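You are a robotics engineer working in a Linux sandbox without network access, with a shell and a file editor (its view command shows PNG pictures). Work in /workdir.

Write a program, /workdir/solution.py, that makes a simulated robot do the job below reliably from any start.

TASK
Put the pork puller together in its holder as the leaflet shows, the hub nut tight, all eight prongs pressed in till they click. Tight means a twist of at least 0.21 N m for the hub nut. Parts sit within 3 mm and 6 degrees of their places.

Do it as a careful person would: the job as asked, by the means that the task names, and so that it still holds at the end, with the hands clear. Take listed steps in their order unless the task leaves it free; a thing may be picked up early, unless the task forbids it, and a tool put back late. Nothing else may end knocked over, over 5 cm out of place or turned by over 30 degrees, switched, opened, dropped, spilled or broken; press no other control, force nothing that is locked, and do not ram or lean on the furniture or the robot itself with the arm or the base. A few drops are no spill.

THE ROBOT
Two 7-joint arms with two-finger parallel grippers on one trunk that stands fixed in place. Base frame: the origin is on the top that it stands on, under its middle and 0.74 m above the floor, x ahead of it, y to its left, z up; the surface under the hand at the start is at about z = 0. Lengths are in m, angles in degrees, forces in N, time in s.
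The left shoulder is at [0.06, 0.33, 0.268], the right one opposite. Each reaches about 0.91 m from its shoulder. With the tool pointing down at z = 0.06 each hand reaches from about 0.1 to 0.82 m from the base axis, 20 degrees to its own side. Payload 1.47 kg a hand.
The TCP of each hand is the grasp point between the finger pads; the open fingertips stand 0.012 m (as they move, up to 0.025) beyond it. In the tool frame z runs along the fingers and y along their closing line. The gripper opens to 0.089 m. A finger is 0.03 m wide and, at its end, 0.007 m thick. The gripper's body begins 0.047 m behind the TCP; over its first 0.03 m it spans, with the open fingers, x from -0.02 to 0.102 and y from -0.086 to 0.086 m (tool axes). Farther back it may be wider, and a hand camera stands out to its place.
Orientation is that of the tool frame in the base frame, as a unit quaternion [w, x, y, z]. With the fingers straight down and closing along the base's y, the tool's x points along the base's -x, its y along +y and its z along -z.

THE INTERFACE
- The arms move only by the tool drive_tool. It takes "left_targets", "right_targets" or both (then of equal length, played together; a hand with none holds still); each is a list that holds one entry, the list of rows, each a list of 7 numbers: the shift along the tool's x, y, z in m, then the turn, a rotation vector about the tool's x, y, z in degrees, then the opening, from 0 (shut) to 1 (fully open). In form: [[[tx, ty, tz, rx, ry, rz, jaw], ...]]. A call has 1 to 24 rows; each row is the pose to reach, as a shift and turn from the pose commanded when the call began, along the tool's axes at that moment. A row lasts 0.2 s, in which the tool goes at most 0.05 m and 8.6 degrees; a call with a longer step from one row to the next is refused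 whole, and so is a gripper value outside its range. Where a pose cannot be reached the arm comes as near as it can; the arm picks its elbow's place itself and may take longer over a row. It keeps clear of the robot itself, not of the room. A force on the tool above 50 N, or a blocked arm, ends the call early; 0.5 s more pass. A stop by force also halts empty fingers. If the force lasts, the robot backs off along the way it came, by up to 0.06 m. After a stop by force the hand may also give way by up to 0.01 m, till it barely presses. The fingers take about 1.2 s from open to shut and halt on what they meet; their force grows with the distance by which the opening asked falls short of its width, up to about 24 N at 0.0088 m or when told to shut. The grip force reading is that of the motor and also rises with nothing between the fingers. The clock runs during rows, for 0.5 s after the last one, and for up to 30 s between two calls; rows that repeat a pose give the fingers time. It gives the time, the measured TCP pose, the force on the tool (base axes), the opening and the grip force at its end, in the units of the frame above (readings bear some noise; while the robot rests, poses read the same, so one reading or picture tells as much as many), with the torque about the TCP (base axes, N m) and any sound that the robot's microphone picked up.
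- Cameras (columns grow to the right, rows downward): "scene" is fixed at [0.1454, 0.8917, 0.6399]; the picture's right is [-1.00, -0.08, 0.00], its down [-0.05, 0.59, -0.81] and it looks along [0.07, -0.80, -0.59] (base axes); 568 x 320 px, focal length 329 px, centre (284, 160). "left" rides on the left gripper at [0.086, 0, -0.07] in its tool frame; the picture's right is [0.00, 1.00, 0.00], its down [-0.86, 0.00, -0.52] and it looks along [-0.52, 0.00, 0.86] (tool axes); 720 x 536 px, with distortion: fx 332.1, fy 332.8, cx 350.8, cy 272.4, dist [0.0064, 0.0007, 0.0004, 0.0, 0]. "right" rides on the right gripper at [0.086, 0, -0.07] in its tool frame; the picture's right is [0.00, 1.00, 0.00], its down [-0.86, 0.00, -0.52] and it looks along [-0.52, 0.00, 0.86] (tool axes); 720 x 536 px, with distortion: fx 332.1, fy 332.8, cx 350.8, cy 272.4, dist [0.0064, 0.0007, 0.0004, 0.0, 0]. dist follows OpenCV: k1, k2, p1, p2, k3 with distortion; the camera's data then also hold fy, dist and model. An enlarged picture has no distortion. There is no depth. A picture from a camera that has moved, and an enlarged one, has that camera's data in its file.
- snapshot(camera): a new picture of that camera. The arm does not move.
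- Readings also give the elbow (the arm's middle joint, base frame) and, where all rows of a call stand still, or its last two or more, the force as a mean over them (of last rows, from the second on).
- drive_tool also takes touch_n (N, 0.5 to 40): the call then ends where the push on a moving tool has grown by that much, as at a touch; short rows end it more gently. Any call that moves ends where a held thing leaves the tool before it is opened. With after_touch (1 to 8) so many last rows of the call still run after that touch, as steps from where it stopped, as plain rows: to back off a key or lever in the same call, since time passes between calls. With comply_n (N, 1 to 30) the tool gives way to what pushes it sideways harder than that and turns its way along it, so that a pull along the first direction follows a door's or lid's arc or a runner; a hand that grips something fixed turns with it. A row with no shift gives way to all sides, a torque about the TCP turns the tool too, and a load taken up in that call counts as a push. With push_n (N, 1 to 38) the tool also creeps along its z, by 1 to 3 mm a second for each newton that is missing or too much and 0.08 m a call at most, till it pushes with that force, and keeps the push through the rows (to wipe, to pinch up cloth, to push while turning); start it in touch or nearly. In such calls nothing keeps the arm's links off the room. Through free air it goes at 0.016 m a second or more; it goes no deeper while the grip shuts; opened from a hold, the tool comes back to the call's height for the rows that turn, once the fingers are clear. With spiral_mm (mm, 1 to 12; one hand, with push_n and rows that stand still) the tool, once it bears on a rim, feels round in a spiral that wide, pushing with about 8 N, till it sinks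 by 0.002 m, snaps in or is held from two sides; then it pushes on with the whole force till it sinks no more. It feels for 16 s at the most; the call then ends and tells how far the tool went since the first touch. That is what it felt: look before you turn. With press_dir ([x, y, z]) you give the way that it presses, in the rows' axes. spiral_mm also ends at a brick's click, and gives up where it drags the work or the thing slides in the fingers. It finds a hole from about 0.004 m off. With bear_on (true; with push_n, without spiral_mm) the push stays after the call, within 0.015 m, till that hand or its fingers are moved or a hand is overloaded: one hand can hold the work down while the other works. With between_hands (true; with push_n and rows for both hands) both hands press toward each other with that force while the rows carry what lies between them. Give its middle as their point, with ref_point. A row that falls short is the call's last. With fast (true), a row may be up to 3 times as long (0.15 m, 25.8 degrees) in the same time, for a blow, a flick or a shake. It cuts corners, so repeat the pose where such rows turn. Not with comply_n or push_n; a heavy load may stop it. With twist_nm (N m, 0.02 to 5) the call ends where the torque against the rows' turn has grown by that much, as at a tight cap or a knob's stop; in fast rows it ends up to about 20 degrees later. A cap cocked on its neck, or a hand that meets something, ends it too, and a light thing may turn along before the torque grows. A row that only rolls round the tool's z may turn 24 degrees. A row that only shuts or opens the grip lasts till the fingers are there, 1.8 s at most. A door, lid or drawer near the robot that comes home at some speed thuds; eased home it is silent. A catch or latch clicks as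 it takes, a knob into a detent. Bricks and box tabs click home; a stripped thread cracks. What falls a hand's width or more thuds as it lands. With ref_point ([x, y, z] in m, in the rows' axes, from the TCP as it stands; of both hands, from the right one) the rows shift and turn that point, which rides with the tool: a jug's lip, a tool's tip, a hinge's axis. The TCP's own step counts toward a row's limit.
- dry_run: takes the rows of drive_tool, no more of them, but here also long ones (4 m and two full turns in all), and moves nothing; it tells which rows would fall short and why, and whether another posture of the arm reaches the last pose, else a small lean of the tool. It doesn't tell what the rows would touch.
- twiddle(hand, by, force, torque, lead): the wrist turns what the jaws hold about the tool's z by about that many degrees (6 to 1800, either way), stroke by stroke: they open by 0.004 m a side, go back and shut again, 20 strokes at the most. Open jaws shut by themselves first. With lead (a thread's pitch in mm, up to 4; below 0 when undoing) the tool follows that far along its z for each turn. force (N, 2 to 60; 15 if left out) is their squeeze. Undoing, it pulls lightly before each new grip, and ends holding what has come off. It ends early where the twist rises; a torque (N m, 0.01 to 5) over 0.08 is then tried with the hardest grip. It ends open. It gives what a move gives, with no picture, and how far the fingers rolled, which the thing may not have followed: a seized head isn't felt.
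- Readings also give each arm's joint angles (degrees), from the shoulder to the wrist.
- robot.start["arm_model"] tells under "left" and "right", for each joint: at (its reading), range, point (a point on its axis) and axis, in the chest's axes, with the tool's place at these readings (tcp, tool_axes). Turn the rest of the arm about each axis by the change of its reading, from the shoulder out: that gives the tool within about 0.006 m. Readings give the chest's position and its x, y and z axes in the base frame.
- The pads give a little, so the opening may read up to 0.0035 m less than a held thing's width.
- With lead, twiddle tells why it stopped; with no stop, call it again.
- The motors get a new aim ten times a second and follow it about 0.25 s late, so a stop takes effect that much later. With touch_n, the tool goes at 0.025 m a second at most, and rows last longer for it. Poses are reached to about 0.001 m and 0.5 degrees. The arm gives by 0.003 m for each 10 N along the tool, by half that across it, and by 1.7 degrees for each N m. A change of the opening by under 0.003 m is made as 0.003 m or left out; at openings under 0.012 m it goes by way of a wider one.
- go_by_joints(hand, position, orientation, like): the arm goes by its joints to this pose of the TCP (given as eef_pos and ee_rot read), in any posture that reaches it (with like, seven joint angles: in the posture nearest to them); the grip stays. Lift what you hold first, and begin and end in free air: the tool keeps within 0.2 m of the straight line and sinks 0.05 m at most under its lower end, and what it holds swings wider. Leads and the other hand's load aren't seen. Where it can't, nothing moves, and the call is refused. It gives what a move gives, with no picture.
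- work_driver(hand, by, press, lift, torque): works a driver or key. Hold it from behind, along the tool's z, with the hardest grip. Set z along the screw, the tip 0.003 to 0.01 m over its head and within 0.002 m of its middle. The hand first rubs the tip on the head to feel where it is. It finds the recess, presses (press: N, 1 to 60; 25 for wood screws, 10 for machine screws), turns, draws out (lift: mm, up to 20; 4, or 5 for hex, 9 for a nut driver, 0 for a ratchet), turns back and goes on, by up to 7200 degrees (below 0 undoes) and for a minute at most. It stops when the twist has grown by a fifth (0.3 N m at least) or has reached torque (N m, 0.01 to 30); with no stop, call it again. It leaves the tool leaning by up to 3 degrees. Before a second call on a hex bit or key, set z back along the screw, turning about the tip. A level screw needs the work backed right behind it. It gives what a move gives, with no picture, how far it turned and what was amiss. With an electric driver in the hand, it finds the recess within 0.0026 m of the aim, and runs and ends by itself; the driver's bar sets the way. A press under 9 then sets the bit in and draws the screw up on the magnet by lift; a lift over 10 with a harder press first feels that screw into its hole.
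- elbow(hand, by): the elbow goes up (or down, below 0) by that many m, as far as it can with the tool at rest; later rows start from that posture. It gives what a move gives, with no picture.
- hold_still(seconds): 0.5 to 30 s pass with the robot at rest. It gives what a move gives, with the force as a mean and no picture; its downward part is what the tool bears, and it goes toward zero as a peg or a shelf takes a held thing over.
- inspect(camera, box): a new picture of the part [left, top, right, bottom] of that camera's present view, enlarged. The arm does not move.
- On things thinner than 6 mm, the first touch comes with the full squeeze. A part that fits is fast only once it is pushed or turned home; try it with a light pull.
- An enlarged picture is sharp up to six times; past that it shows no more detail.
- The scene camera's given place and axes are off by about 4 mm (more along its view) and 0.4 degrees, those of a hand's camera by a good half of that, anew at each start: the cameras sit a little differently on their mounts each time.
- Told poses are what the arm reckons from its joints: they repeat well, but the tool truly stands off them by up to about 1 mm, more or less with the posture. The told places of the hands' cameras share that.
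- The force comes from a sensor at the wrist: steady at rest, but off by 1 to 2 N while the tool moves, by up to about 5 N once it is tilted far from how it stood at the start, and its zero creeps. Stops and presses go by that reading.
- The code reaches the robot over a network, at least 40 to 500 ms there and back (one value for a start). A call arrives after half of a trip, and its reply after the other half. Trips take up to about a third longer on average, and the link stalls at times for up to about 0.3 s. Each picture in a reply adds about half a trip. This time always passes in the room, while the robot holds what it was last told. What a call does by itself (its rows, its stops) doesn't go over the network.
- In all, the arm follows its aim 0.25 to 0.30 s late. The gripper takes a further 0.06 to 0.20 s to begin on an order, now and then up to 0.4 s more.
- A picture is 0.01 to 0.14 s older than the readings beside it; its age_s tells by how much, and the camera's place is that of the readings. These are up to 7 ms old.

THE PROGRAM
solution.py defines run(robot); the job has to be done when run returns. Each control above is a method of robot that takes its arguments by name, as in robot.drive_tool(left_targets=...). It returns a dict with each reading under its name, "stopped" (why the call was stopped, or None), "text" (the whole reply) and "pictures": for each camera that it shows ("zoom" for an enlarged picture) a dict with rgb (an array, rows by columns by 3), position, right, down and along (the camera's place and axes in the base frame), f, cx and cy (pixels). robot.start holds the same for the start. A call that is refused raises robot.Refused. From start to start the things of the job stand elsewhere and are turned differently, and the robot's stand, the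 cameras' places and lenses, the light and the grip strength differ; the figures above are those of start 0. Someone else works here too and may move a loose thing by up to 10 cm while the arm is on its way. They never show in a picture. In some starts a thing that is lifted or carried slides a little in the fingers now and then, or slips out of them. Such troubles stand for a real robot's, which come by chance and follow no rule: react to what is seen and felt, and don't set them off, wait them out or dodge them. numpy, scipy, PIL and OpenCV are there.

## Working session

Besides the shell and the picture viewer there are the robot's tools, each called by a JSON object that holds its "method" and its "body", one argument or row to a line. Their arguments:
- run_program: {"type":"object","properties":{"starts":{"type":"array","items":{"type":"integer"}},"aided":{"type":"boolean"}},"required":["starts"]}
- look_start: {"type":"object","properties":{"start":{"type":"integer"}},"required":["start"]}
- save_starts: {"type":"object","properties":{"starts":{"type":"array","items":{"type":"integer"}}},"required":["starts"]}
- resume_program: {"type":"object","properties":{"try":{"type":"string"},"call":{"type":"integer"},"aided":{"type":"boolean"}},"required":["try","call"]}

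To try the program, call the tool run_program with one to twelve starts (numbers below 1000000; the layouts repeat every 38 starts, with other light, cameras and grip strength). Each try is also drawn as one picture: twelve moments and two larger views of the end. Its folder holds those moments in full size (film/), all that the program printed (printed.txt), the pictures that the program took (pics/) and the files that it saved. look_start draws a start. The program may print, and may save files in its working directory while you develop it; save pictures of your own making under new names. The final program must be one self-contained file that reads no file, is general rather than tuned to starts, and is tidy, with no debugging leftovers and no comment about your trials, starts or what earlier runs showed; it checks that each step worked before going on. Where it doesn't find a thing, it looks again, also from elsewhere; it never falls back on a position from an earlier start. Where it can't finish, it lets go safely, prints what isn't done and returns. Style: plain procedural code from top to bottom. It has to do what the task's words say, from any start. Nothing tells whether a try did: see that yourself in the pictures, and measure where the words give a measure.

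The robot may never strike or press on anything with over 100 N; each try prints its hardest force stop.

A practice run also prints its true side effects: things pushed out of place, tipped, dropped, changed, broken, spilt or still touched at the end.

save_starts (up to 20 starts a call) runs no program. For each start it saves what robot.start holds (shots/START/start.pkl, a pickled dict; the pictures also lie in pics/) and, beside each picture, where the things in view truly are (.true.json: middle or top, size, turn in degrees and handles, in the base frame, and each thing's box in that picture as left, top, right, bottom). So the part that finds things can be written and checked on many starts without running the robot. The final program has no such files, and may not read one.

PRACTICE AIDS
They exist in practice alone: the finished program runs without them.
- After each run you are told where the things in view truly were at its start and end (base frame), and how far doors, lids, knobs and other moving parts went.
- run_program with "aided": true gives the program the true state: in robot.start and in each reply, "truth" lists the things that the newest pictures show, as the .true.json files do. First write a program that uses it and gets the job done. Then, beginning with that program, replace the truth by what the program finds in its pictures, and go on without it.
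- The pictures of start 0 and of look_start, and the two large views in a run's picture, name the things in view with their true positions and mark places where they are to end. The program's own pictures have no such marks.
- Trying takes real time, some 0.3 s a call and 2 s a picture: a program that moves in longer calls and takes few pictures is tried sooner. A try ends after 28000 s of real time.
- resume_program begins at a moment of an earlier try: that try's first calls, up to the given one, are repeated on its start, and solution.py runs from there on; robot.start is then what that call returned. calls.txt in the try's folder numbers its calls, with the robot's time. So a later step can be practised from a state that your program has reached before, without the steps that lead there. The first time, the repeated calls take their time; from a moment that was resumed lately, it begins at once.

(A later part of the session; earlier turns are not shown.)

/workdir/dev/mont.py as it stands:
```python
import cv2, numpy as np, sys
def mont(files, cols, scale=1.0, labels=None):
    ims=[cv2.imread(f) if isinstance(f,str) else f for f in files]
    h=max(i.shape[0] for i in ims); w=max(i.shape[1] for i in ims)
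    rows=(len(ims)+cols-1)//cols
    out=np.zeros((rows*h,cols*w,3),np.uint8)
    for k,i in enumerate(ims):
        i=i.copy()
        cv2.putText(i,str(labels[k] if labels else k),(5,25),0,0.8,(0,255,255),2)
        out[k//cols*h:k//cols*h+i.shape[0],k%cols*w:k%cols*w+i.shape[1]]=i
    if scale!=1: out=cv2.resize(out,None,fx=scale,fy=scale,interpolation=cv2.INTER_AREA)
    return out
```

```bash
cd /workdir; cat src/f_task.py; cat dev/hooks.py; cat dev/build.sh
```

```text
# ---------------------------------------------------------------- looking around

LEAST_MERIT = 0.25


def bodies(without=()):
    return [(SHAPES[name], pose) for name, pose in job.poses.items() if name not in without]


def set_rack(pose):
    job.poses['rack'] = pose
    job.poses.update({name: chain(pose, standing(*np.array(RACK_PLACES[name]) * MM)) for name in job.racked})


def survey(bearings):
    views = []
    for hand in BASES:
        use(hand)
        set_fingers(hand, FULL_OPENING)
        for bearing in bearings:
            travel(hand, lookout(hand, bearing))
            views.append(wide_view(hand))
    return views


def find_things(names):
    """Looks the table over, again from other places if need be, and notes where the things are."""
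    views = []
    for bearings in ((50, 8, -35), (75, 30, -14, -60)):
        views += survey(bearings)
        for name in [name for name in names if name not in job.poses]:
            found = candidates(name, views, bodies())
            log(f'find {name} ' + ' '.join(f'{show(p)} q{q:.2f}' for p, q in found[:2]))  #D
            if found and found[0][1] > LEAST_MERIT:
                job.poses[name] = found[0][0]
                if name == 'rack':
                    set_rack(found[0][0])
        if all(name in job.poses for name in names):
            return views
    raise Setback('not found: ' + ', '.join(name for name in names if name not in job.poses))


def calibrate(hand):
    """Finds how the camera truly sits on the hand, from views of the holder with the wrist turned."""
    use(hand)
    holder, things, points = job.poses['holder'], obstacles(hand), hand_skin(FULL_OPENING)
    bearing, radius = arm_terms(hand, holder)[:2]
    poses = [arm_pose(hand, [bearing, min(radius, 0.57), 0.22, 0, 0, roll]) for roll in range(-140, 141, 10)]
    poses = [pose for pose in poses if spare_room(hand, pose, points, things).min() > 0.01]
    views, marks, pixels = [], [], []
    for pose in (poses[k] for k in np.linspace(0, len(poses) - 1, 4).astype(int)) if poses else ():
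        travel(hand, pose)
        view = close_view(hand, holder[0], 0.085)
        seen, merit = fit([view], SHAPES['holder'], holder, [10, 10, 4, 0.5, 0.5, 3], [12, 12, 0, 0, 0, 2],
                          others=bodies(['holder']))
        if merit > 0.4:
            views.append(view)
            marks.append(to_local(seen, visible_edges(view, SHAPES['holder'], seen)[0]))
            pixels.append(project(view, to_base(seen, marks[-1])))
    if len(views) < 3:
        raise Setback(f'the {hand} camera did not get a good look at the holder')

    def solved(values):
        return (values[:3], turn(values[3:6])), shifted(holder, [*values[6:8], 0, 0, 0, values[8]], (holder[0], np.eye(3)))

    def misfit(values):
        error, place = solved(values * spread)
        moved = [SimpleNamespace(**{**vars(view), 'pose': chain(view.pose, error)}) for view in views]
        misses = [project(view, to_base(place, mark)) - seen for view, mark, seen in zip(moved, marks, pixels)]
        return np.r_[np.vstack(misses).ravel() * 0.1, values]

    spread = np.array([2.5 * MM] * 3 + [0.3] * 3 + [10 * MM, 10 * MM, 3])
    result = least_squares(misfit, np.zeros(9))
    job.mount_error[hand], place = solved(result.x * spread)
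    log(f'calibrate {hand} {(result.x * spread)[:3] / MM} {(result.x * spread)[3:6]} {show(place)} rms {10 * np.std(result.fun[:-9]):.2f}')  #D
    if job.calibrated:
        job.offset[hand] = holder[0] - place[0]
        job.aim[hand] = job.aim[hand][0] + job.offset[hand], job.aim[hand][1]
    else:
        job.poses['holder'] = place
    job.calibrated.append(hand)


# ---------------------------------------------------------------- choosing a grip

def grip_rule(low, width, approach, release, entry, spins=range(0, 360, 15)):
    """In mm: the fingers' lowest corner over the part's foot, the part's width, the openings to come and
    to let go with, and how deep the part goes in; then the directions from which it may be gripped."""
    return SimpleNamespace(low=low * MM, width=width * MM, approach=approach * MM, release=release * MM,
                           entry=entry * MM, spins=spins)


GRIPS = {'shaft': grip_rule(96, 12, 44, 36, 35.5), 'guard': grip_rule(10, 32, 62, 52, 98),
         'sleeve': grip_rule(14, 24, 52, 42, 76), 'disc': grip_rule(7, 28, 37, 37, 40, range(45, 360, 90)),
         'nut': grip_rule(4, 28, 56, 42, 4.5),
         **{name: grip_rule(20 if 'short' in name else 30, 12, 32, 22, 10) for name in PRONGS}}
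SEATS = {'shaft': 16 * MM, 'guard': 74 * MM, 'sleeve': 96 * MM, 'disc': 132 * MM, 'nut': 167.5 * MM}
STEPS = [*SEATS, *PRONGS]


def height_of(name):
    return max(solid['outer'][-1, 1] for solid in SHAPES[name] if 'outer' in solid)


def seat_of(name):
    """The pose that the part takes when it is put in its place."""
    if name in PRONGS:
        kind, _, number = name.split()
        return chain(job.poses['disc'], standing(*np.array([*SOCKETS[kind][int(number) - 1], 5]) * MM))
    x, y, _ = job.tip if name != 'shaft' else job.poses['holder'][0]
    return standing(x, y, SEATS[name], yaw_of(job.poses['holder']))


def tool_on(name, spin, lean):
    """The tool's pose in the part's frame when it grips from that direction, leaning by so much."""
    axes = turn(UP * spin) @ turn([0, lean, 0]) * [1, -1, -1]
    pads = GRIPS[name].low + 10 * MM * np.cos(np.radians(lean)) + 16 * MM * abs(np.sin(np.radians(lean)))
    return UP * pads - axes[:, 2] * (fingertip(GRIPS[name].width) - 10 * MM), axes


def awkwardness(hand, pose, lifts, points, things):
    """How tight things are for the tool at the pose and above it; endless where it doesn't fit."""
    room = np.inf
    for lift in lifts:
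        room = np.minimum(room, spare_room(hand, raised(pose, lift), points, things))
        if room.min() < 0:
            return np.inf
    return 10 * (np.maximum(1 - room / 0.025, 0) ** 2).sum() + (arm_terms(hand, pose)[5] / 90) ** 2


def choose_grip(name):
    """The hand, lean, and spins about the part at its pick-up and at its seat that leave the most room."""
    rule, here, seat = GRIPS[name], job.poses[name], seat_of(name)
    period = 90 if name in ('shaft', 'disc') else 15
    coming, leaving, plans = hand_skin(rule.approach), hand_skin(rule.release), []
    for lean in (0, 10, 20, 30, -12):
        for hand in BASES:
            around_part = obstacles(hand, [name])
            around_seat = obstacles(hand, [name] + ([] if name in PRONGS else list(SEATS)))
            picks = {spin: awkwardness(hand, chain(here, tool_on(name, spin, lean)), (0, 0.03, 0.07), coming, around_part)
                     for spin in rule.spins}
            if min(picks.values()) == np.inf:
                continue
            puts = {spin: awkwardness(hand, chain(seat, tool_on(name, spin, lean)), (0, rule.entry + 0.03), leaving,
                                      around_seat) for spin in rule.spins}
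            reach = length(here[0] - BASES[hand]) ** 2 + length(seat[0] - BASES[hand]) ** 2
            plans += [(picks[a] + puts[b] + abs(lean) / 3 + 5 * reach, hand, lean, a, b)
                      for a in picks for b in puts if (a - b) % period == 0]
    if not plans or min(plans)[0] == np.inf:
        raise Setback(f'no way to reach the {name}')
    log(f'plan {name} {min(plans)}')  #D
    return min(plans)[1:]


# ---------------------------------------------------------------- taking a part

def spot_part(hand, name, search):
    """Measures the part where it is thought to stand, with the rack if it stands in that."""
    pose, top = job.poses[name], height_of(name)
    ends = to_base(pose, [0 * UP, top * UP])
    if name in job.racked:
        view = close_view(hand, ends, 0.03 + search * MM)
        shape = SHAPES['rack'] + [solid for part in job.racked for solid in set_at(SHAPES[part], RACK_PLACES[part])]
        ranges = [search, search, 0, 0, 0, search / 4]
        rack, merit = fit([view], shape, job.poses['rack'], ranges, ranges, (pose[0], np.eye(3)),
                          bodies(['rack', *job.racked]))
        if merit > LEAST_MERIT:
            set_rack(rack)
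            _, merit = fit([view], SHAPES[name], job.poses[name], [0.3, 0.3, 0.3, 0.3, 0.3, 0], others=bodies([name]))
    else:
        view = close_view(hand, ends, max(solid['outer'][:, 0].max() for solid in SHAPES[name]) + (search + 4) * MM)
        spin = search / 2 * (name == 'disc')
        job.poses[name], merit = fit([view], SHAPES[name], pose, [search, search, 0.5, 0, 0, spin],
                                     [search, search, 0, 0, 0, spin], others=bodies([name]))
    if merit < LEAST_MERIT:
        forget(name)
        raise Setback(f'the {name} is not where it was')


def forget(name):
    for lost in ['rack', *job.racked] if name in job.racked else [name]:
        job.poses.pop(lost, None)


def take(name, hand, lean, spin):
    """Grips the part and lifts it clear of where it stood."""
    rule, on_part = GRIPS[name], tool_on(name, spin, lean)
    above = max(height_of(name) + 0.012, 0.05) - rule.low
    set_fingers(hand, rule.approach)
    travel(hand, raised(chain(job.poses[name], on_part), above))
    spot_part(hand, name, 12)
    goal = chain(job.poses[name], on_part)
    trim(hand, raised(goal, above), job.poses[name][0] + UP * above)
    if not drive(hand, [goal], touch_n=4):
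        raise Setback(f'the fingers met something on the way down to the {name}')
    spot_part(hand, name, 3)
    goal = chain(job.poses[name], on_part)
    if length(goal[0] - measured(hand)[0]) > 0.8 * MM:
        trim(hand, goal, job.poses[name][0])
    set_fingers(hand, 0)
    if abs(opening_of(hand) - rule.width) > 3.5 * MM:
        forget(name)
        raise Setback(f'the fingers did not close on the {name}')
    job.held, job.grip = name, chain(inverse(measured(hand)), job.poses.pop(name))
    job.grip[0][1] = 0
    if name in job.racked:
        job.racked.remove(name)
    log_truth('gripped', hand, name)  #D
    drive(hand, [raised(job.aim[hand], 0.045 if name == 'shaft' else 0.03)])


# ---------------------------------------------------------------- putting a part in

def spot_held(hand, view):
    """Measures how the held part now sits in the fingers."""
    name, tool = job.held, measured(hand)
    pads = to_base(tool, UP * 0.012), tool[1]
    twist = 3 * (name == 'disc')
    pose, merit = fit([view], SHAPES[name], chain(tool, job.grip), [1.5, 0.5, 2, 0.5, 2, twist], [3, 0, 8, 0, 6, twist],
                      pads, bodies())
    log_slide(chain(tool, job.grip), pose, pads, merit)  #D
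    if merit > LEAST_MERIT:
        job.grip = chain(inverse(tool), pose)


def spot_seat(hand, view, name):
    """Measures the holder, the shaft's tip or the disc anew, whichever is to take the part."""
    held = [(SHAPES[name], chain(measured(hand), job.grip))]
    base = 'holder' if name == 'shaft' else 'disc' if name in PRONGS else 'shaft'
    frame = (seat_of(name)[0] + UP * GRIPS[name].entry, np.eye(3))
    spread = [1.5, 1.5, 0.7, 0, 0, 0.2] if base == 'holder' else [1.5, 1.5, 0.7, 0.3, 0.3, 1.5 * (base == 'disc')]
    pose, merit = fit([view], SHAPES[base], job.poses[base], spread, [3, 3, 0, 0, 0, 0], frame, bodies([base]) + held)
    if merit > LEAST_MERIT:
        job.poses[base] = pose
        if base == 'shaft':
            job.tip = to_base(pose, UP * height_of('shaft'))


def put(name, hand, spin):
    """Sets the held part in its place, turned by the spin, and lets go."""
    rule = GRIPS[name]
    short = 24 * MM if name == 'guard' else 0

    def tool_at(height):
        return chain(chain(seat_of(name), standing(0, 0, height, spin)), inverse(job.grip))

    def depth():
        return rule.entry - to_local(seat_of(name), chain(measured(hand), job.grip)[0])[2]

    travel(hand, tool_at(rule.entry + 0.03))
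    for _ in range(3):
        part = chain(measured(hand), job.grip)
        mouth = seat_of(name)[0] + UP * rule.entry
        if name in ('guard', 'disc'):
            spot_held(hand, close_view(hand, part[0], 0.08))
        else:
            view = close_view(hand, [part[0] + UP * height_of(name), mouth], 0.025)
            spot_held(hand, view)
            spot_seat(hand, view, name)
        log_truth('above', hand, name)  #D
        trim(hand, tool_at(rule.entry + 4 * MM), mouth)
        drive(hand, [tool_at(short - 2 * MM * (short == 0))], touch_n=4)
        log(f'   depth {depth() / MM:.1f} of {rule.entry / MM:.1f}')  #D
        if depth() > max(rule.entry - short - 6 * MM, 2.5 * MM):
            break
        drive(hand, [tool_at(rule.entry + 0.03)])
    else:
        raise Setback(f'the {name} does not go in')
    job.held, job.poses[name] = None, chain(seat_of(name), standing(0, 0, 0, spin))
    set_fingers(hand, rule.release)
    drive(hand, [raised(job.aim[hand], max(height_of(name), 0 if name in PRONGS else rule.entry - short) - rule.low + 0.012)])


def check_seat(name, hand):
    """Measures the placed part; returns how far it stands above its seat."""
    pose = job.poses[name]
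    ends = to_base(pose, [0 * UP, height_of(name) * UP])
    view = close_view(hand, ends, 0.08 if name in ('guard', 'disc') else 0.03)
    spin = 3 * (name == 'disc')
    seen, merit = fit([view], SHAPES[name], pose, [0.5, 0.5, 3, 0.5, 0.5, spin], [0, 0, 8, 0, 0, spin], others=bodies([name]))
    log_truth('placed', hand, name)  #D
    return seen[0][2] - pose[0][2]


def tighten(hand):
    nut = job.poses['nut']
    things, points = obstacles(hand, STEPS), hand_skin(0.042)
    pose = chain(nut, tool_on('nut', 0, 0))
    terms = arm_terms(hand, pose)
    pose = arm_pose(hand, [*terms[:5], 0])
    travel(hand, raised(pose, 0.025))
    trim(hand, raised(pose, 0.025), nut[0] + 0.025 * UP)
    drive(hand, [pose], touch_n=4)
    for _ in range(6):
        note_reply(job.robot.twiddle(hand=hand, by=1800, force=15, torque=0.3, lead=1.25))
        job.aim[hand] = measured(hand)
        log('   twiddle ' + job.reading['text'].split('fingers rolled')[-1].replace('\n', ' ') + show(measured(hand)))  #D
        if 'rose to the torque' in job.reading['text']:
            break
    job.jaw[hand] = opening_of(hand) / FULL_OPENING
    drive(hand, [raised(job.aim[hand], 0.035)])
    job.poses['nut'] = raised(nut, 156 * MM - nut[0][2])
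    check_seat('nut', hand)
    check_seat('disc', hand)


def press(name, hand):
    pose = job.poses[name]
    tool = measured(hand)
    set_fingers(hand, 0)
    top = to_base(pose, UP * height_of(name))
    goal = top - tool[1] @ [0, 0.004, 0.025], tool[1]
    trim(hand, raised(goal, 0.008), top + 0.008 * UP)
    drive(hand, [raised(goal, -0.001)], touch_n=3)
    job.heard = []
    for force in (8, 14, 20, 26, 32):
        note_reply(job.robot.drive_tool(**{hand + '_targets': [[[0, 0, 0, 0, 0, 0, 0]] * 5]}, push_n=force))
        log(f'   press {force} {(measured(hand)[0] - goal[0]) / MM} {job.reading[hand + "_ft_force"]} {job.heard}')  #D
        if job.heard:
            break
    job.aim[hand] = raised(measured(hand), -0.65 * MM * force)
    drive(hand, [raised(goal, 0.012)])
    check_seat(name, hand)


def fit_part(name):
    if name not in job.poses:
        find_things(['rack' if name in job.racked else name])
    hand, lean, pick_spin, put_spin = choose_grip(name)
    use(hand)
    job.hand = hand
    take(name, hand, lean, pick_spin)
    put(name, hand, put_spin - pick_spin)
    check_seat(name, hand)
    if name == 'shaft':
        job.tip = to_base(job.poses['shaft'], UP * height_of('shaft'))
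    if name == 'nut':
        tighten(hand)
    if name in PRONGS:
        press(name, hand)


def run(robot):
    job.robot, job.reading, job.heard, job.pace, job.wall = robot, robot.start, [], 0.04, 0.72
    job.poses, job.racked, job.calibrated, job.held, job.hand = {}, list(RACK_PLACES), [], None, None
    job.offset = {hand: np.zeros(3) for hand in BASES}
    job.mount_error = {hand: standing(0, 0) for hand in BASES}
    job.jaw = {hand: 1 for hand in BASES}
    job.aim = {hand: measured(hand) for hand in BASES}
    job.camera = {hand: chain(inverse(measured(hand)), told_camera(robot.start['pictures'][hand])) for hand in BASES}
    for hand in BASES:
        drive(hand, [raised(job.aim[hand], 0.38 - job.aim[hand][0][2])])
    for hand in BASES:
        reset_arm(hand)
    find_things(['leaflet', 'holder', 'rack', 'guard', 'disc', 'sleeve', 'nut'])
    calibrate('right')
    calibrate('left')
    for name in STEPS:
        for attempt in range(3):
            try:
                fit_part(name)
                break
            except Setback as trouble:
                print(trouble)
                if job.held:
                    return
                drive(job.hand, [raised(job.aim[job.hand], 0.06)])
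        else:
            return
    for hand in BASES:
        park(hand)


# ==== development only
import pickle, time, os
np.set_printoptions(precision=2, suppress=True, linewidth=170)
DBG = SimpleNamespace(n=0, f=open('log.txt', 'w'), truth=[], pics=0)
TNAME = dict(shaft='drive shaft', guard='splash guard', sleeve='spacer sleeve', disc='prong disc', nut='hub nut')
def log(s):
    DBG.f.write(f"[{job.reading['time_s']:.0f}] {s}\n"); DBG.f.flush()
def show(p): return f"({p[0][0]*1e3:.1f} {p[0][1]*1e3:.1f} {p[0][2]*1e3:.1f} y{yaw_of(p):.1f} t{tilt_of(p):.1f})"
def log_reply(r):
    for l in r['text'].split('\n'):
        if l.startswith(('heard', 'stopped')) and 'as much as was asked' not in l: log('   ! ' + l[:200])
def log_drive(hand, aim, error, twist, n, options):
    r = job.reading
    log(f"      . {hand[0]} n{n} {show(measured(hand))} err {error*1e3} {twist} F{np.array(r[hand+'_ft_force'])} o{opening_of(hand)*1e3:.1f} J{np.array(r[hand+'_joint angles']).astype(int)} {'STOP' if r['stopped'] else ''}")
def log_slide(old, new, frame, merit):
    d = (to_base(new, to_local(old, frame[0])) - frame[0]) @ frame[1]
    log(f"   slide {d*1e3} {turn_of(new[1] @ old[1].T) @ frame[1]} q{merit:.2f}")
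def log_truth(tag, hand, name):
    mine = chain(measured(hand), job.grip) if job.held else job.poses[name]
    c = to_base(mine, UP * height_of(name) / 2)
    T = [t for t in DBG.truth if t['name'] == TNAME.get(name, name[:-2])]
    if T:
        t = min(T, key=lambda t: length(c - t['centre']))
        log(f"   truth {tag} {name}: mine-true {(c - t['centre'])*1e3} yaw {yaw_of(mine):.1f}/{t['yaw']} tilt {tilt_of(mine):.1f}/{t['tilt']}")
_make_view, _fit, _run = make_view, fit, run
def make_view(hand, picture):
    v = _make_view(hand, picture); DBG.pics += 1; v.index = DBG.pics
    cv2.imwrite(f'view{v.index:03d}.png', v.rgb[..., ::-1])
    pickle.dump({k: getattr(v, k) for k in ('pose', 'focal', 'bulge', 'centre', 'screens')}, open(f'view{v.index:03d}.pkl', 'wb'))
    return v
def fit(views, shape, pose, spread, search=None, frame=None, others=()):
    p, q = _fit(views, shape, pose, spread, search, frame, others)
    if not hasattr(views[0], 'masks'):
        name = next((k for k, s in SHAPES.items() if s is shape), 'rack+'); DBG.n += 1
        log(f"   fit#{DBG.n} v{views[0].index} {name} {show(p)} moved {(p[0]-pose[0])*1e3} q{q:.2f}")
        pickle.dump(dict(view=views[0].index, name=name, args=(shape, pose, spread, search, frame, others), result=(p, q)), open(f'fit{DBG.n:03d}.pkl', 'wb'))
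    return p, q
class Spy:
    def __init__(s, r): s.r = r; s.start = r.start; s.Refused = r.Refused
    def __getattr__(s, k):
        def call(**kw):
            out = getattr(s.r, k)(**kw)
            if k in ('inspect', 'snapshot') and out.get('truth'):
                t = out['truth']; DBG.truth = t['things'] if isinstance(t, dict) else t
            return out
        return call
def run(robot):
    t = time.time()
    try: _run(Spy(robot))
    finally: log(f'end real {time.time()-t:.0f}s cpu {time.process_time():.0f}s')
cd /workdir
if [ "$1" = final ]; then cat src/*.py | grep -v '#D$' > solution.py; else cat src/*.py dev/hooks.py > solution.py; fi
python3 -c "import ast;ast.parse(open('solution.py').read())"
```

```bash
cd /workdir; cat src/c_fit.py src/d_find.py; cat dev/lib.py
```

```text
def inside(shape, points, margin):
    """Which of the points lie in the shape when it is grown by the margin."""
    found = np.zeros(points.shape[:-1], bool)
    for solid in shape:
        if 'low' in solid:
            found |= ((points > solid['low'] - margin) & (points < solid['high'] + margin)).all(-1)
            continue
        outer, inner = solid['outer'], solid['inner']
        r, z = np.hypot(points[..., 0] - solid['at'][0], points[..., 1] - solid['at'][1]), points[..., 2] - solid['at'][2]
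        near = (z > outer[0, 1] - margin) & (z < outer[-1, 1] + margin) & (r < outer[:, 0].max() + margin)
        r, height = r[near], z[near]
        hit = r < np.interp(height, outer[:, 1], outer[:, 0]) + margin
        if len(inner):
            hit &= r > np.interp(height, inner[:, 1], inner[:, 0]) - margin
        found[near] |= hit
    return found


def line_points(start, end, spacing):
    """Points along a line, each followed by the line's direction."""
    step = np.subtract(end, start)
    count = int(round(length(step) / spacing))
    along = (np.arange(count)[:, None] + 0.5) / max(count, 1)
    return np.hstack([start + along * step, np.tile(step / max(length(step), 1e-9), (count, 1))])


def ring_points(middle, radius, spacing):
    angle = np.linspace(0, 2 * np.pi, max(8, int(2 * np.pi * radius / spacing)), endpoint=False)
    cos, sin, zero = np.cos(angle), np.sin(angle), 0 * angle
    return np.hstack([middle + radius * np.c_[cos, sin, zero], np.c_[-sin, cos, zero]])


def shape_edges(shape, eye, spacing):
    """Creases and silhouettes of a shape seen from the eye, in the shape's frame."""
    edges = []
    for solid in shape:
        if 'low' in solid:
            corners = np.array([solid['low'], solid['high']])
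            for axis in range(3):
                for i, j in ((0, 0), (0, 1), (1, 0), (1, 1)):
                    ends = corners.copy()
                    ends[:, axis - 1], ends[:, axis - 2] = corners[i, axis - 1], corners[j, axis - 2]
                    edges.append(line_points(*ends, 2 * spacing))
            continue
        at, outer = solid['at'], solid['outer']
        edges += [ring_points(at + UP * z, r, spacing) for r, z in np.vstack([outer, solid['inner']]) if r > 0]
        sight = eye - at
            if z1 - z0 > spacing:
                cosine = (r0 + (r1 - r0) * (sight[2] - z0) / (z1 - z0)) / length(sight[:2])
                for side in (-1, 1) if abs(cosine) < 1 else ():
                    out = turn(UP * (heading(sight) + side * np.degrees(np.arccos(cosine))))[:, 0]
                    edges.append(line_points(at + out * r0 + UP * z0, at + out * r1 + UP * z1, spacing))
    return np.vstack(edges)


def unhidden(points, eye, bodies):
    """Which of the points can be seen from the eye past the bodies, pairs of shape and pose."""
    ways = (eye - points) / length(eye - points)[:, None]
    steps = np.r_[0.3, 0.6, 1, 1.5, np.arange(2, 30, 1.5), np.arange(30, 330, 5)] * MM
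    rays = points[:, None] + steps[:, None] * ways[:, None]
    clear = np.ones(len(points), bool)
    for shape, pose in bodies:
        clear[clear] = ~inside(shape, to_local(pose, rays[clear]), -0.1 * MM).any(1)
    return clear


# ---------------------------------------------------------------- measuring in pictures

def project(view, points):
    local = to_local(view.pose, points)
    flat = local[..., :2] / np.maximum(local[..., 2:], 1e-3)
    flat = flat * (1 + view.bulge * (flat ** 2).sum(-1, keepdims=True))
    return flat * view.focal + view.centre


def in_picture(view, pixels):
    return ((pixels > 3) & (pixels < np.array(view.rgb.shape[1::-1]) - 4)).all(-1)


def sample(image, pixels):
    pixels = np.asarray(pixels, np.float32)
    return cv2.remap(image, pixels[..., 0], pixels[..., 1], cv2.INTER_LINEAR, borderMode=cv2.BORDER_REPLICATE)


def prepare(view):
    """Adds a smoothed picture, its noise and a field of edge directions that ignores contrast."""
    view.smooth = cv2.GaussianBlur(np.sqrt(view.rgb.astype(np.float32) + 8), (0, 0), 1.0)
    gx, gy = (cv2.Sobel(view.smooth, cv2.CV_32F, *order, scale=0.125) for order in ((1, 0), (0, 1)))
    xx, yy, xy = (gx * gx).sum(2), (gy * gy).sum(2), (gx * gy).sum(2)
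    view.noise = max(float(np.sqrt(np.median(xx + yy))), 0.012)
    view.field = np.dstack([xx - yy, 2 * xy]) / (xx + yy + (3 * view.noise) ** 2)[..., None]
    return view


def visible_edges(view, shape, pose, others=()):
    """Points on the edges of a placed shape that the view shows, and the edges' normals in the picture."""
    eye = view.pose[0]
    spacing = max(1.0 * MM, 7 * length(pose[0] - eye) / view.focal[0])
    edges = shape_edges(shape, to_local(pose, eye), min(spacing, 4 * MM))
    points, ways = to_base(pose, edges[:, :3]), edges[:, 3:] @ pose[1].T
    keep = in_picture(view, project(view, points))
    keep[keep] = unhidden(points[keep], eye, [(shape, pose), *view.screens, *others])
    points, ways = points[keep], ways[keep]
    along = project(view, points + ways * 1e-4) - project(view, points)
    return points, along[:, ::-1] * [1, -1] / (length(along)[:, None] + 1e-12)


def edge_offsets(view, pixels, normals, reach):
    """For each pixel, how far along its normal the best edge lies, and how clear that edge is (0 to 1)."""
    steps = np.arange(-reach - 1, reach + 1.01, 0.5)
    across = pixels[:, None] + steps[:, None] * normals[:, None]
    along = (normals[:, ::-1] * [1, -1])[:, None]
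    profile = sum(sample(view.smooth, across + side * along) for side in (-2, 0, 2)) / 3
    slope = length(profile[:, 2:] - profile[:, :-2]) / view.noise
    steps = steps[1:-1]
    peak = (slope[:, 1:-1] >= slope[:, :-2]) & (slope[:, 1:-1] >= slope[:, 2:])
    merit = peak * slope[:, 1:-1] / (slope[:, 1:-1] + 3) * (1 - 0.5 * (steps[1:-1] / reach) ** 2)
    best, rows = merit.argmax(1) + 1, np.arange(len(pixels))
    before, top, after = slope[rows, best - 1], slope[rows, best], slope[rows, best + 1]
    offsets = steps[best] + np.clip(0.25 * (before - after) / np.minimum(before - 2 * top + after, -1e-6), -0.5, 0.5)
    return offsets, peak[rows, best - 1] * top ** 2 / (top ** 2 + 6)


def doubled(normals):
    return np.c_[normals[:, 0] ** 2 - normals[:, 1] ** 2, 2 * normals[:, 0] * normals[:, 1]].astype(np.float32)


def edges_met(view, pixels, normals):
    """For each pixel, how surely an edge passes through it across its normal (0 to 1)."""
    offsets, clear = edge_offsets(view, pixels, normals, 2)
    field = sample(view.field, (pixels + offsets[:, None] * normals)[None])[0]
    return clear * (abs(offsets) < 1.2) * ((field * doubled(normals)).sum(1) > 0.8 * length(field))


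def pixel_slopes(pixels_at, values, spread):
    """The pixels at the values, and how they move with each value per unit of its spread."""
    pixels = pixels_at(values)
    nudges = np.diag(spread * 1e-3)
    slopes = [[(moved - here) * 1e3 for moved, here in zip(pixels_at(values + nudge), pixels)] for nudge in nudges]
    return pixels, [np.stack(of_view, -1) for of_view in zip(*slopes)]


def settle(views, normals, pixels_at, values, spread, reaches=(5, 3, 2, 2)):
    """Moves the values, kept near zero by their spread, till the model's pixels lie on edges.

    Returns them with the share of the model's edge points that are met.
    """
    for reach in reaches:
        pixels, slopes = pixel_slopes(pixels_at, values, spread)
        offsets, clear = np.hstack([edge_offsets(*found, reach) for found in zip(views, pixels, normals)])
        rates = np.einsum('nik,ni->nk', np.vstack(slopes), np.vstack(normals))
        prior, step = values / np.maximum(spread, 1e-12), np.zeros(len(values))
        for _ in range(6):
            weights = 0.2 * clear / (1 + ((offsets - rates @ step) / (0.3 * reach)) ** 2)
            weighted = rates.T * weights
            step = np.linalg.solve(weighted @ rates + np.eye(len(values)), weighted @ offsets - prior)
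        values = values + step * spread
    met = np.hstack([edges_met(*found) for found in zip(views, pixels_at(values), normals)])
    return values, float(met.sum() / (len(met) + 10))


def grid_starts(views, normals, pixels_at, search):
    """The few best values on a grid that spans the search range, and the grid's pitch in pixels."""
    pixels, slopes = pixel_slopes(pixels_at, 0 * search, search)
    spans = np.percentile(abs(np.einsum('nik,ni->nk', np.vstack(slopes), np.vstack(normals))), 85, axis=0)
    pitch = 2.0
    while np.prod(2 * (spans // pitch) + 1) > 12000:
        pitch *= 1.15
    ticks = [np.linspace(-1, 1, 2 * int(n) + 1) if n else [0] for n in spans // pitch]
    grid = np.stack(np.meshgrid(*ticks), -1).reshape(-1, len(search)).astype(np.float32)
    support = 0
    for view, here, slope, normal in zip(views, pixels, slopes, normals):
        few = slice(None, None, len(here) // 300 + 1)
        moved = (grid @ slope[few].reshape(-1, len(search)).T.astype(np.float32)).reshape(len(grid), -1, 2)
        field = sample(cv2.GaussianBlur(view.field, (0, 0), 0.5 * pitch), moved + here[few].astype(np.float32))
        support = support + field.reshape(len(grid), -1) @ doubled(normal[few]).ravel()
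    starts = []
    for _ in range(3):
        starts.append(grid[support.argmax()])
        support[(abs(grid - starts[-1]) * spans < 2.5 * pitch).all(1)] = -np.inf
    return [start * search for start in starts], pitch


def shifted(pose, values, frame):
    """The pose after a shift and a turn (six values) along and about the axes of the frame."""
    spin = turn(frame[1] @ values[3:])
    return frame[0] + frame[1] @ values[:3] + spin @ (pose[0] - frame[0]), spin @ pose[1]


def fit(views, shape, pose, spread, search=None, frame=None, others=()):
    """Fits a shape to the views from a rough pose; returns the pose and the share of its edges that are met.

    Spread (how far each value is free) and search (how far it is scanned) are three shifts in mm and three
    turns in degrees, in the frame, which is upright at the pose unless given.
    """
    units = np.array([MM, MM, MM, 1, 1, 1])
    frame = frame or (pose[0], np.eye(3))

    def model(start):
        placed = shifted(pose, start, frame)
        found = [(view, *visible_edges(view, shape, placed, others)) for view in views]
        found = [(view, to_local(placed, points), normals) for view, points, normals in found if len(points) > 15]

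        def pixels_at(values):
            moved = shifted(pose, values, frame)
            return [project(view, to_base(moved, points)) for view, points, _ in found]
        return [view for view, _, _ in found], [normals for _, _, normals in found], pixels_at

    starts, pitch = [np.zeros(6)], 4
    if search is not None and (seen := model(starts[0]))[0]:
        starts, pitch = grid_starts(*seen, np.array(search) * units)
    best = np.zeros(6), 0.0
    for start in starts:
        seen = model(start)
        if seen[0]:
            result = settle(*seen, start, np.array(spread) * units, (np.ceil(pitch) + 2, 4, 3, 2, 2))
            best = max(best, result, key=lambda entry: entry[1])
    return shifted(pose, best[0], frame), best[1]


# ---------------------------------------------------------------- finding things by colour

def colour_masks(view):
    """Masks of the table's green, the parts' colours, and of all that the fingers leave in sight."""
    logs = np.log(cv2.GaussianBlur(view.rgb.astype(np.float32), (0, 0), 1.0) + 4)
    red, blue = logs[..., 0] - logs[..., 1], logs[..., 2] - logs[..., 1]
    seen = np.ones(red.shape, np.uint8)
    seen[-20:] = 0
    for shape, pose in view.screens:
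        for solid in shape:
            corners = np.stack(np.meshgrid(*zip(solid['low'], solid['high'])), -1).reshape(-1, 3)
            cv2.fillConvexPoly(seen, cv2.convexHull(project(view, to_base(pose, corners)).astype(np.int32)), 0)
    greenish = (red + blue < -0.2) & (red < 0.03) & (blue > -0.55)
    table = (np.median(red[greenish]), np.median(blue[greenish])) if greenish.mean() > 0.05 else (-0.15, -0.23)
    red, blue = red - table[0], blue - table[1]
    masks = {'seen': cv2.erode(seen, np.ones((11, 11))) > 0,
             'green': (red + blue < 0.2) & (abs(red - blue) < 0.2),
             'red': (red > 0.4) & (blue > -0.1),
             'yellow': (red > 0.18) & (blue < -0.28)}
    masks['grey'] = ~(masks['green'] | masks['red'] | masks['yellow'])
    return {colour: (mask & masks['seen']).astype(np.float32) for colour, mask in masks.items()}


CELL = 4 * MM
MAP = np.stack(np.meshgrid(np.arange(-0.2, 0.85, CELL), np.arange(-1, 1, CELL), [8 * MM], indexing='ij'), -1)[:, :, 0]


def table_map(views):
    """The views' colour masks laid on the table; green seen from anywhere beats what hides it from elsewhere."""
    layers = dict.fromkeys(views[0].masks, 0)
    for view in views:
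        pixels = project(view, MAP)
        for colour, mask in view.masks.items():
            layers[colour] = np.maximum(layers[colour], sample(mask, pixels) * in_picture(view, pixels))
    return {colour: layer if colour in ('green', 'seen') else layer * (1 - layers['green'])
            for colour, layer in layers.items()}


def footprint_guesses(layers, colour, reach_of, yaws):
    """The best few places and yaws for a patch of a colour with green around it.

    reach_of(x, y) tells how many mm a point of the thing's frame lies outside the patch (nan: no matter).
    """
    ticks = np.arange(-62, 63) * CELL
    offsets = np.stack(np.meshgrid(ticks, ticks, [0], indexing='ij'), -1)[:, :, 0]
    best, best_yaw = np.full(MAP.shape[:2], -1.0), np.zeros(MAP.shape[:2])
    for yaw in yaws:
        local = offsets @ turn(UP * yaw) / MM
        reach = reach_of(local[..., 0], local[..., 1])
        patch, rim = (reach < -2) & (reach > -40), (reach > 4) & (reach < 24)
        score = (cv2.filter2D(layers[colour] - layers['green'], -1, patch / patch.sum())
                 + cv2.filter2D(layers['green'] - layers[colour], -1, rim / rim.sum()))
        best_yaw[score > best] = yaw
        best = np.maximum(best, score)
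    for base in BASES.values():
        best[length(MAP - base) < 0.09] = -1
    guesses = []
    least = max(0.6, 0.75 * best.max())
    while len(guesses) < 3 and best.max() > least:
        cell = np.unravel_index(best.argmax(), best.shape)
        guesses.append((*MAP[cell][:2], best_yaw[cell]))
        best[length(MAP - MAP[cell]) < 0.06] = -1
    return guesses


def on_plane(view, pixel, height):
    way = view.pose[1] @ np.r_[(pixel - view.centre) / view.focal, 1]
    return view.pose[0] + way * (height - view.pose[0][2]) / min(way[2], -0.05)


def yellow_spots(view, height):
    """The middles of small yellow patches with table around them."""
    count, labels, _, middles = cv2.connectedComponentsWithStats(view.masks['yellow'].astype(np.uint8))
    spots = []
    for label in range(1, count):
        patch, spot = (labels == label).astype(np.uint8), on_plane(view, middles[label], height)
        area = patch.sum() * (length(spot - view.pose[0]) / view.focal[0] / MM) ** 2
        rim = cv2.dilate(patch, np.ones((15, 15))) > cv2.dilate(patch, np.ones((7, 7)))
        if 200 < area < 3500 and view.masks['green'][rim].mean() > 0.3:
            spots.append(spot)
    return spots


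def rough_poses(name, views):
    """Poses that the colours suggest for a thing, each with the range (mm, degrees) to search around it."""
    if name in ('sleeve', 'nut'):
        height = SHAPES[name][0]['outer'][-1, 1] * 0.6
        return [(standing(*spot[:2]), 8, 0) for view in views for spot in yellow_spots(view, height)]
    layers = table_map(views)
    if name in ('guard', 'disc'):
        colour, radius, yaws = ('red', 78, [0]) if name == 'guard' else ('grey', 68, [0, 30, 60])
        guesses = footprint_guesses(layers, colour, lambda x, y: np.hypot(x, y) - radius, [0])
        return [(standing(x, y, 0, yaw), 12, 15 * (name == 'disc')) for x, y, _ in guesses for yaw in yaws]
    if name == 'leaflet':
        guesses = footprint_guesses(layers, 'grey', lambda x, y: np.where(y < 40, np.maximum(abs(x) - 210, -y), np.nan),
                                    range(-135, -44, 3))
        return [(chain(standing(x, y, 0, yaw), (0 * UP, LEAFLET_LEAN)), 30, 4) for x, y, yaw in guesses]
    half = SHAPES[name][0]['high'] / MM
    guesses = footprint_guesses(layers, 'grey', lambda x, y: np.maximum(abs(x) - half[0], abs(y) - half[1]),
                                range(0, 180, 5))
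    return [(standing(x, y, 0, yaw + flip), 12, 6) for x, y, yaw in guesses for flip in (0, 180)]


def candidates(name, views, others=()):
    """Poses of a thing that fit the views, with their merit, the best first."""
    shape, found = FULL_RACK if name == 'rack' else SHAPES[name], []
    for pose, shift, spin in rough_poses(name, views):
        ranges = [shift, shift, 0, 0, 0, spin]
        counts = np.array([len(visible_edges(view, shape, pose, others)[0]) for view in views])
        fits = [fit([views[k]], shape, pose, ranges, ranges, others=others) for k in np.argsort(-counts)[:2]]
        weights = np.sort(counts)[::-1][:2] + 1
        merits = np.array([merit for _, merit in fits])
        found.append((fits[np.argmax(merits * weights)][0], merits @ weights / weights.sum()))
    return sorted(found, key=lambda entry: -entry[1])

import sys,glob,pickle,json,time; sys.path.insert(0,'/workdir/dev')
from mont import mont
for f in ('a_head','b_shapes','c_fit','d_find'): exec(open(f'/workdir/src/{f}.py').read())
np.set_printoptions(precision=2,suppress=True,linewidth=170)
K={'left':np.r_[np.array([-1.6752,-0.6678,-1.3551])/1e3,[-0.2842,-0.146,0.0722]],'right':np.r_[np.array([-0.1986,-2.7372,0.0194])/1e3,[-0.1459,-0.141,-0.0315]]}
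def L(run,i):
    c=pickle.load(open(glob.glob(f'/workdir/runs/{run}*/v{i:03d}.pkl')[0],'rb'))
    A=np.array([c['right'],c['down'],c['along']]).T; U,_,V=np.linalg.svd(A); k=K[c['hand']]
    v=SimpleNamespace(rgb=c['rgb'],pose=chain((np.array(c['position']),U@V),(k[:3],turn(k[3:]))),focal=np.array([c['f']]*2),centre=np.array([c['cx'],c['cy']])-0.5,bulge=0,screens=[],tcp=(c['tcp'],c['R']))
    return prepare(v)
def overlay(v,bodies,gain=1):
    im=np.clip(v.rgb[...,::-1].astype(float)*gain,0,255).astype(np.uint8).copy()
    for shape,pose in bodies:
        P,n=visible_edges(v,shape,pose,[b for b in bodies if b[0] is not shape])
        if not len(P): continue
        px=project(v,P); o,c=edge_offsets(v,px,n,2)
        for (a,b),oo,cc in zip(px,o,c): cv2.circle(im,(int(a*16),int(b*16)),16,(0,255,0) if cc>0.4 and abs(oo)<1.2 else (255,0,255),-1,cv2.LINE_AA,4)
    return im
def fitdims(views,make,g0,gs,poses,ps,reaches=(14,10,7,5,4,3,2,2)):
    "make(g)->shape; poses per group of views"
    g0=np.array(g0,float); ng=len(g0); units=np.array([MM]*3+[1]*3)
    spread=np.r_[gs,np.tile(np.array(ps)*units,len(poses))]; x=np.zeros(len(spread))
    def place(x,i): return shifted(poses[i],x[ng+6*i:ng+6*i+6],(poses[i][0],np.eye(3)))
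    for reach in reaches:
        H=np.eye(len(x)); b=-x/np.maximum(spread,1e-12); rows=[];offs=[];cl=[]
        for i,grp in enumerate(views):
            for v in grp:
                P,n=visible_edges(v,make(g0+x[:ng]),place(x,i)); px=project(v,P); o,c=edge_offsets(v,px,n,reach)
                J=[]
                from scipy.spatial import cKDTree
                for k in range(len(x)):
                    y=x.copy(); y[k]+=spread[k]*1e-3
                    if k<ng:
                        eye=to_local(place(x,i),v.pose[0]); sp=min(4*MM,max(MM,7*length(place(x,i)[0]-v.pose[0])/v.focal[0]))
                        E=to_base(place(y,i),shape_edges(make(g0+y[:ng]),eye,sp)[:,:3]); d,j=cKDTree(E).query(P); Q=np.where((d<2e-5)[:,None],E[j],P)
                    else: Q=to_base(place(y,i),to_local(place(x,i),P))
                    J.append(((project(v,Q)-px)*n).sum(1)*1e3)
                rows.append(np.array(J).T);offs.append(o);cl.append(c)
        J=np.vstack(rows);o=np.hstack(offs);c=np.hstack(cl);st=np.zeros(len(x))
        for _ in range(8):
            w=0.2*c/(1+((o-J@st)/(0.3*reach))**2); st=np.linalg.solve((J.T*w)@J+H,(J.T*w)@o+b)
        x=x+st*spread
    print('dims',g0+x[:ng],'q',np.mean(c*(abs(o-J@st)<1.2)))
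    out=[place(x,i) for i in range(len(poses))]
    for p in out: print('  pose',p[0]*1e3,round(yaw_of(p),2),round(tilt_of(p),2))
    return g0+x[:ng],out
def snap(png):
    c=json.load(open(png[:-4]+'.json')); rgb=cv2.imread(png)[...,::-1].copy()
    A=np.array([c['right'],c['down'],c['along']]).T; U,_,V=np.linalg.svd(A)
    pose=(np.array(c['position']),U@V)
    v=SimpleNamespace(rgb=rgb,pose=pose,focal=np.array([c['f'],c.get('fy',c['f'])]),centre=np.array([c['cx'],c['cy']])-0.5,bulge=c.get('dist',[0])[0],screens=[],name=png)
    v.hand='left' if 'left' in png else 'right'
    v.tcp=chain(pose,inverse((np.array([0.0853,0,-0.0699]),np.array([[0,1,0],[-0.856,0,-0.517],[-0.517,0,0.856]]).T)))
    return prepare(v)
def truth(start):
    T={}
    for cam in ('scene','left','right'):
        for t in json.load(open(f'/workdir/shots/{start%38}/pics/000_{cam}.true.json'))['things']: T.setdefault(t['name'],t)
    return T
def survey(d):
    V=[snap(f) for f in sorted(glob.glob(d+'/pics/0*.png')) if '000_' not in f][:4]
    for v in V: v.screens=[(finger_shape(0.0888),v.tcp)]; v.masks=colour_masks(v)
    return V
NAMES=dict(guard='splash guard',sleeve='spacer sleeve',disc='prong disc',nut='hub nut',rack='drying rack',leaflet='leaflet')
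def showmap(l):
    im=np.zeros(l['green'].shape+(3,))
    for k,c in dict(green=(0,120,0),red=(0,0,255),yellow=(0,255,255),grey=(200,200,200)).items(): im+=l[k][...,None]*c
    return np.clip(im,0,255).astype(np.uint8)[::-1,::-1]
```

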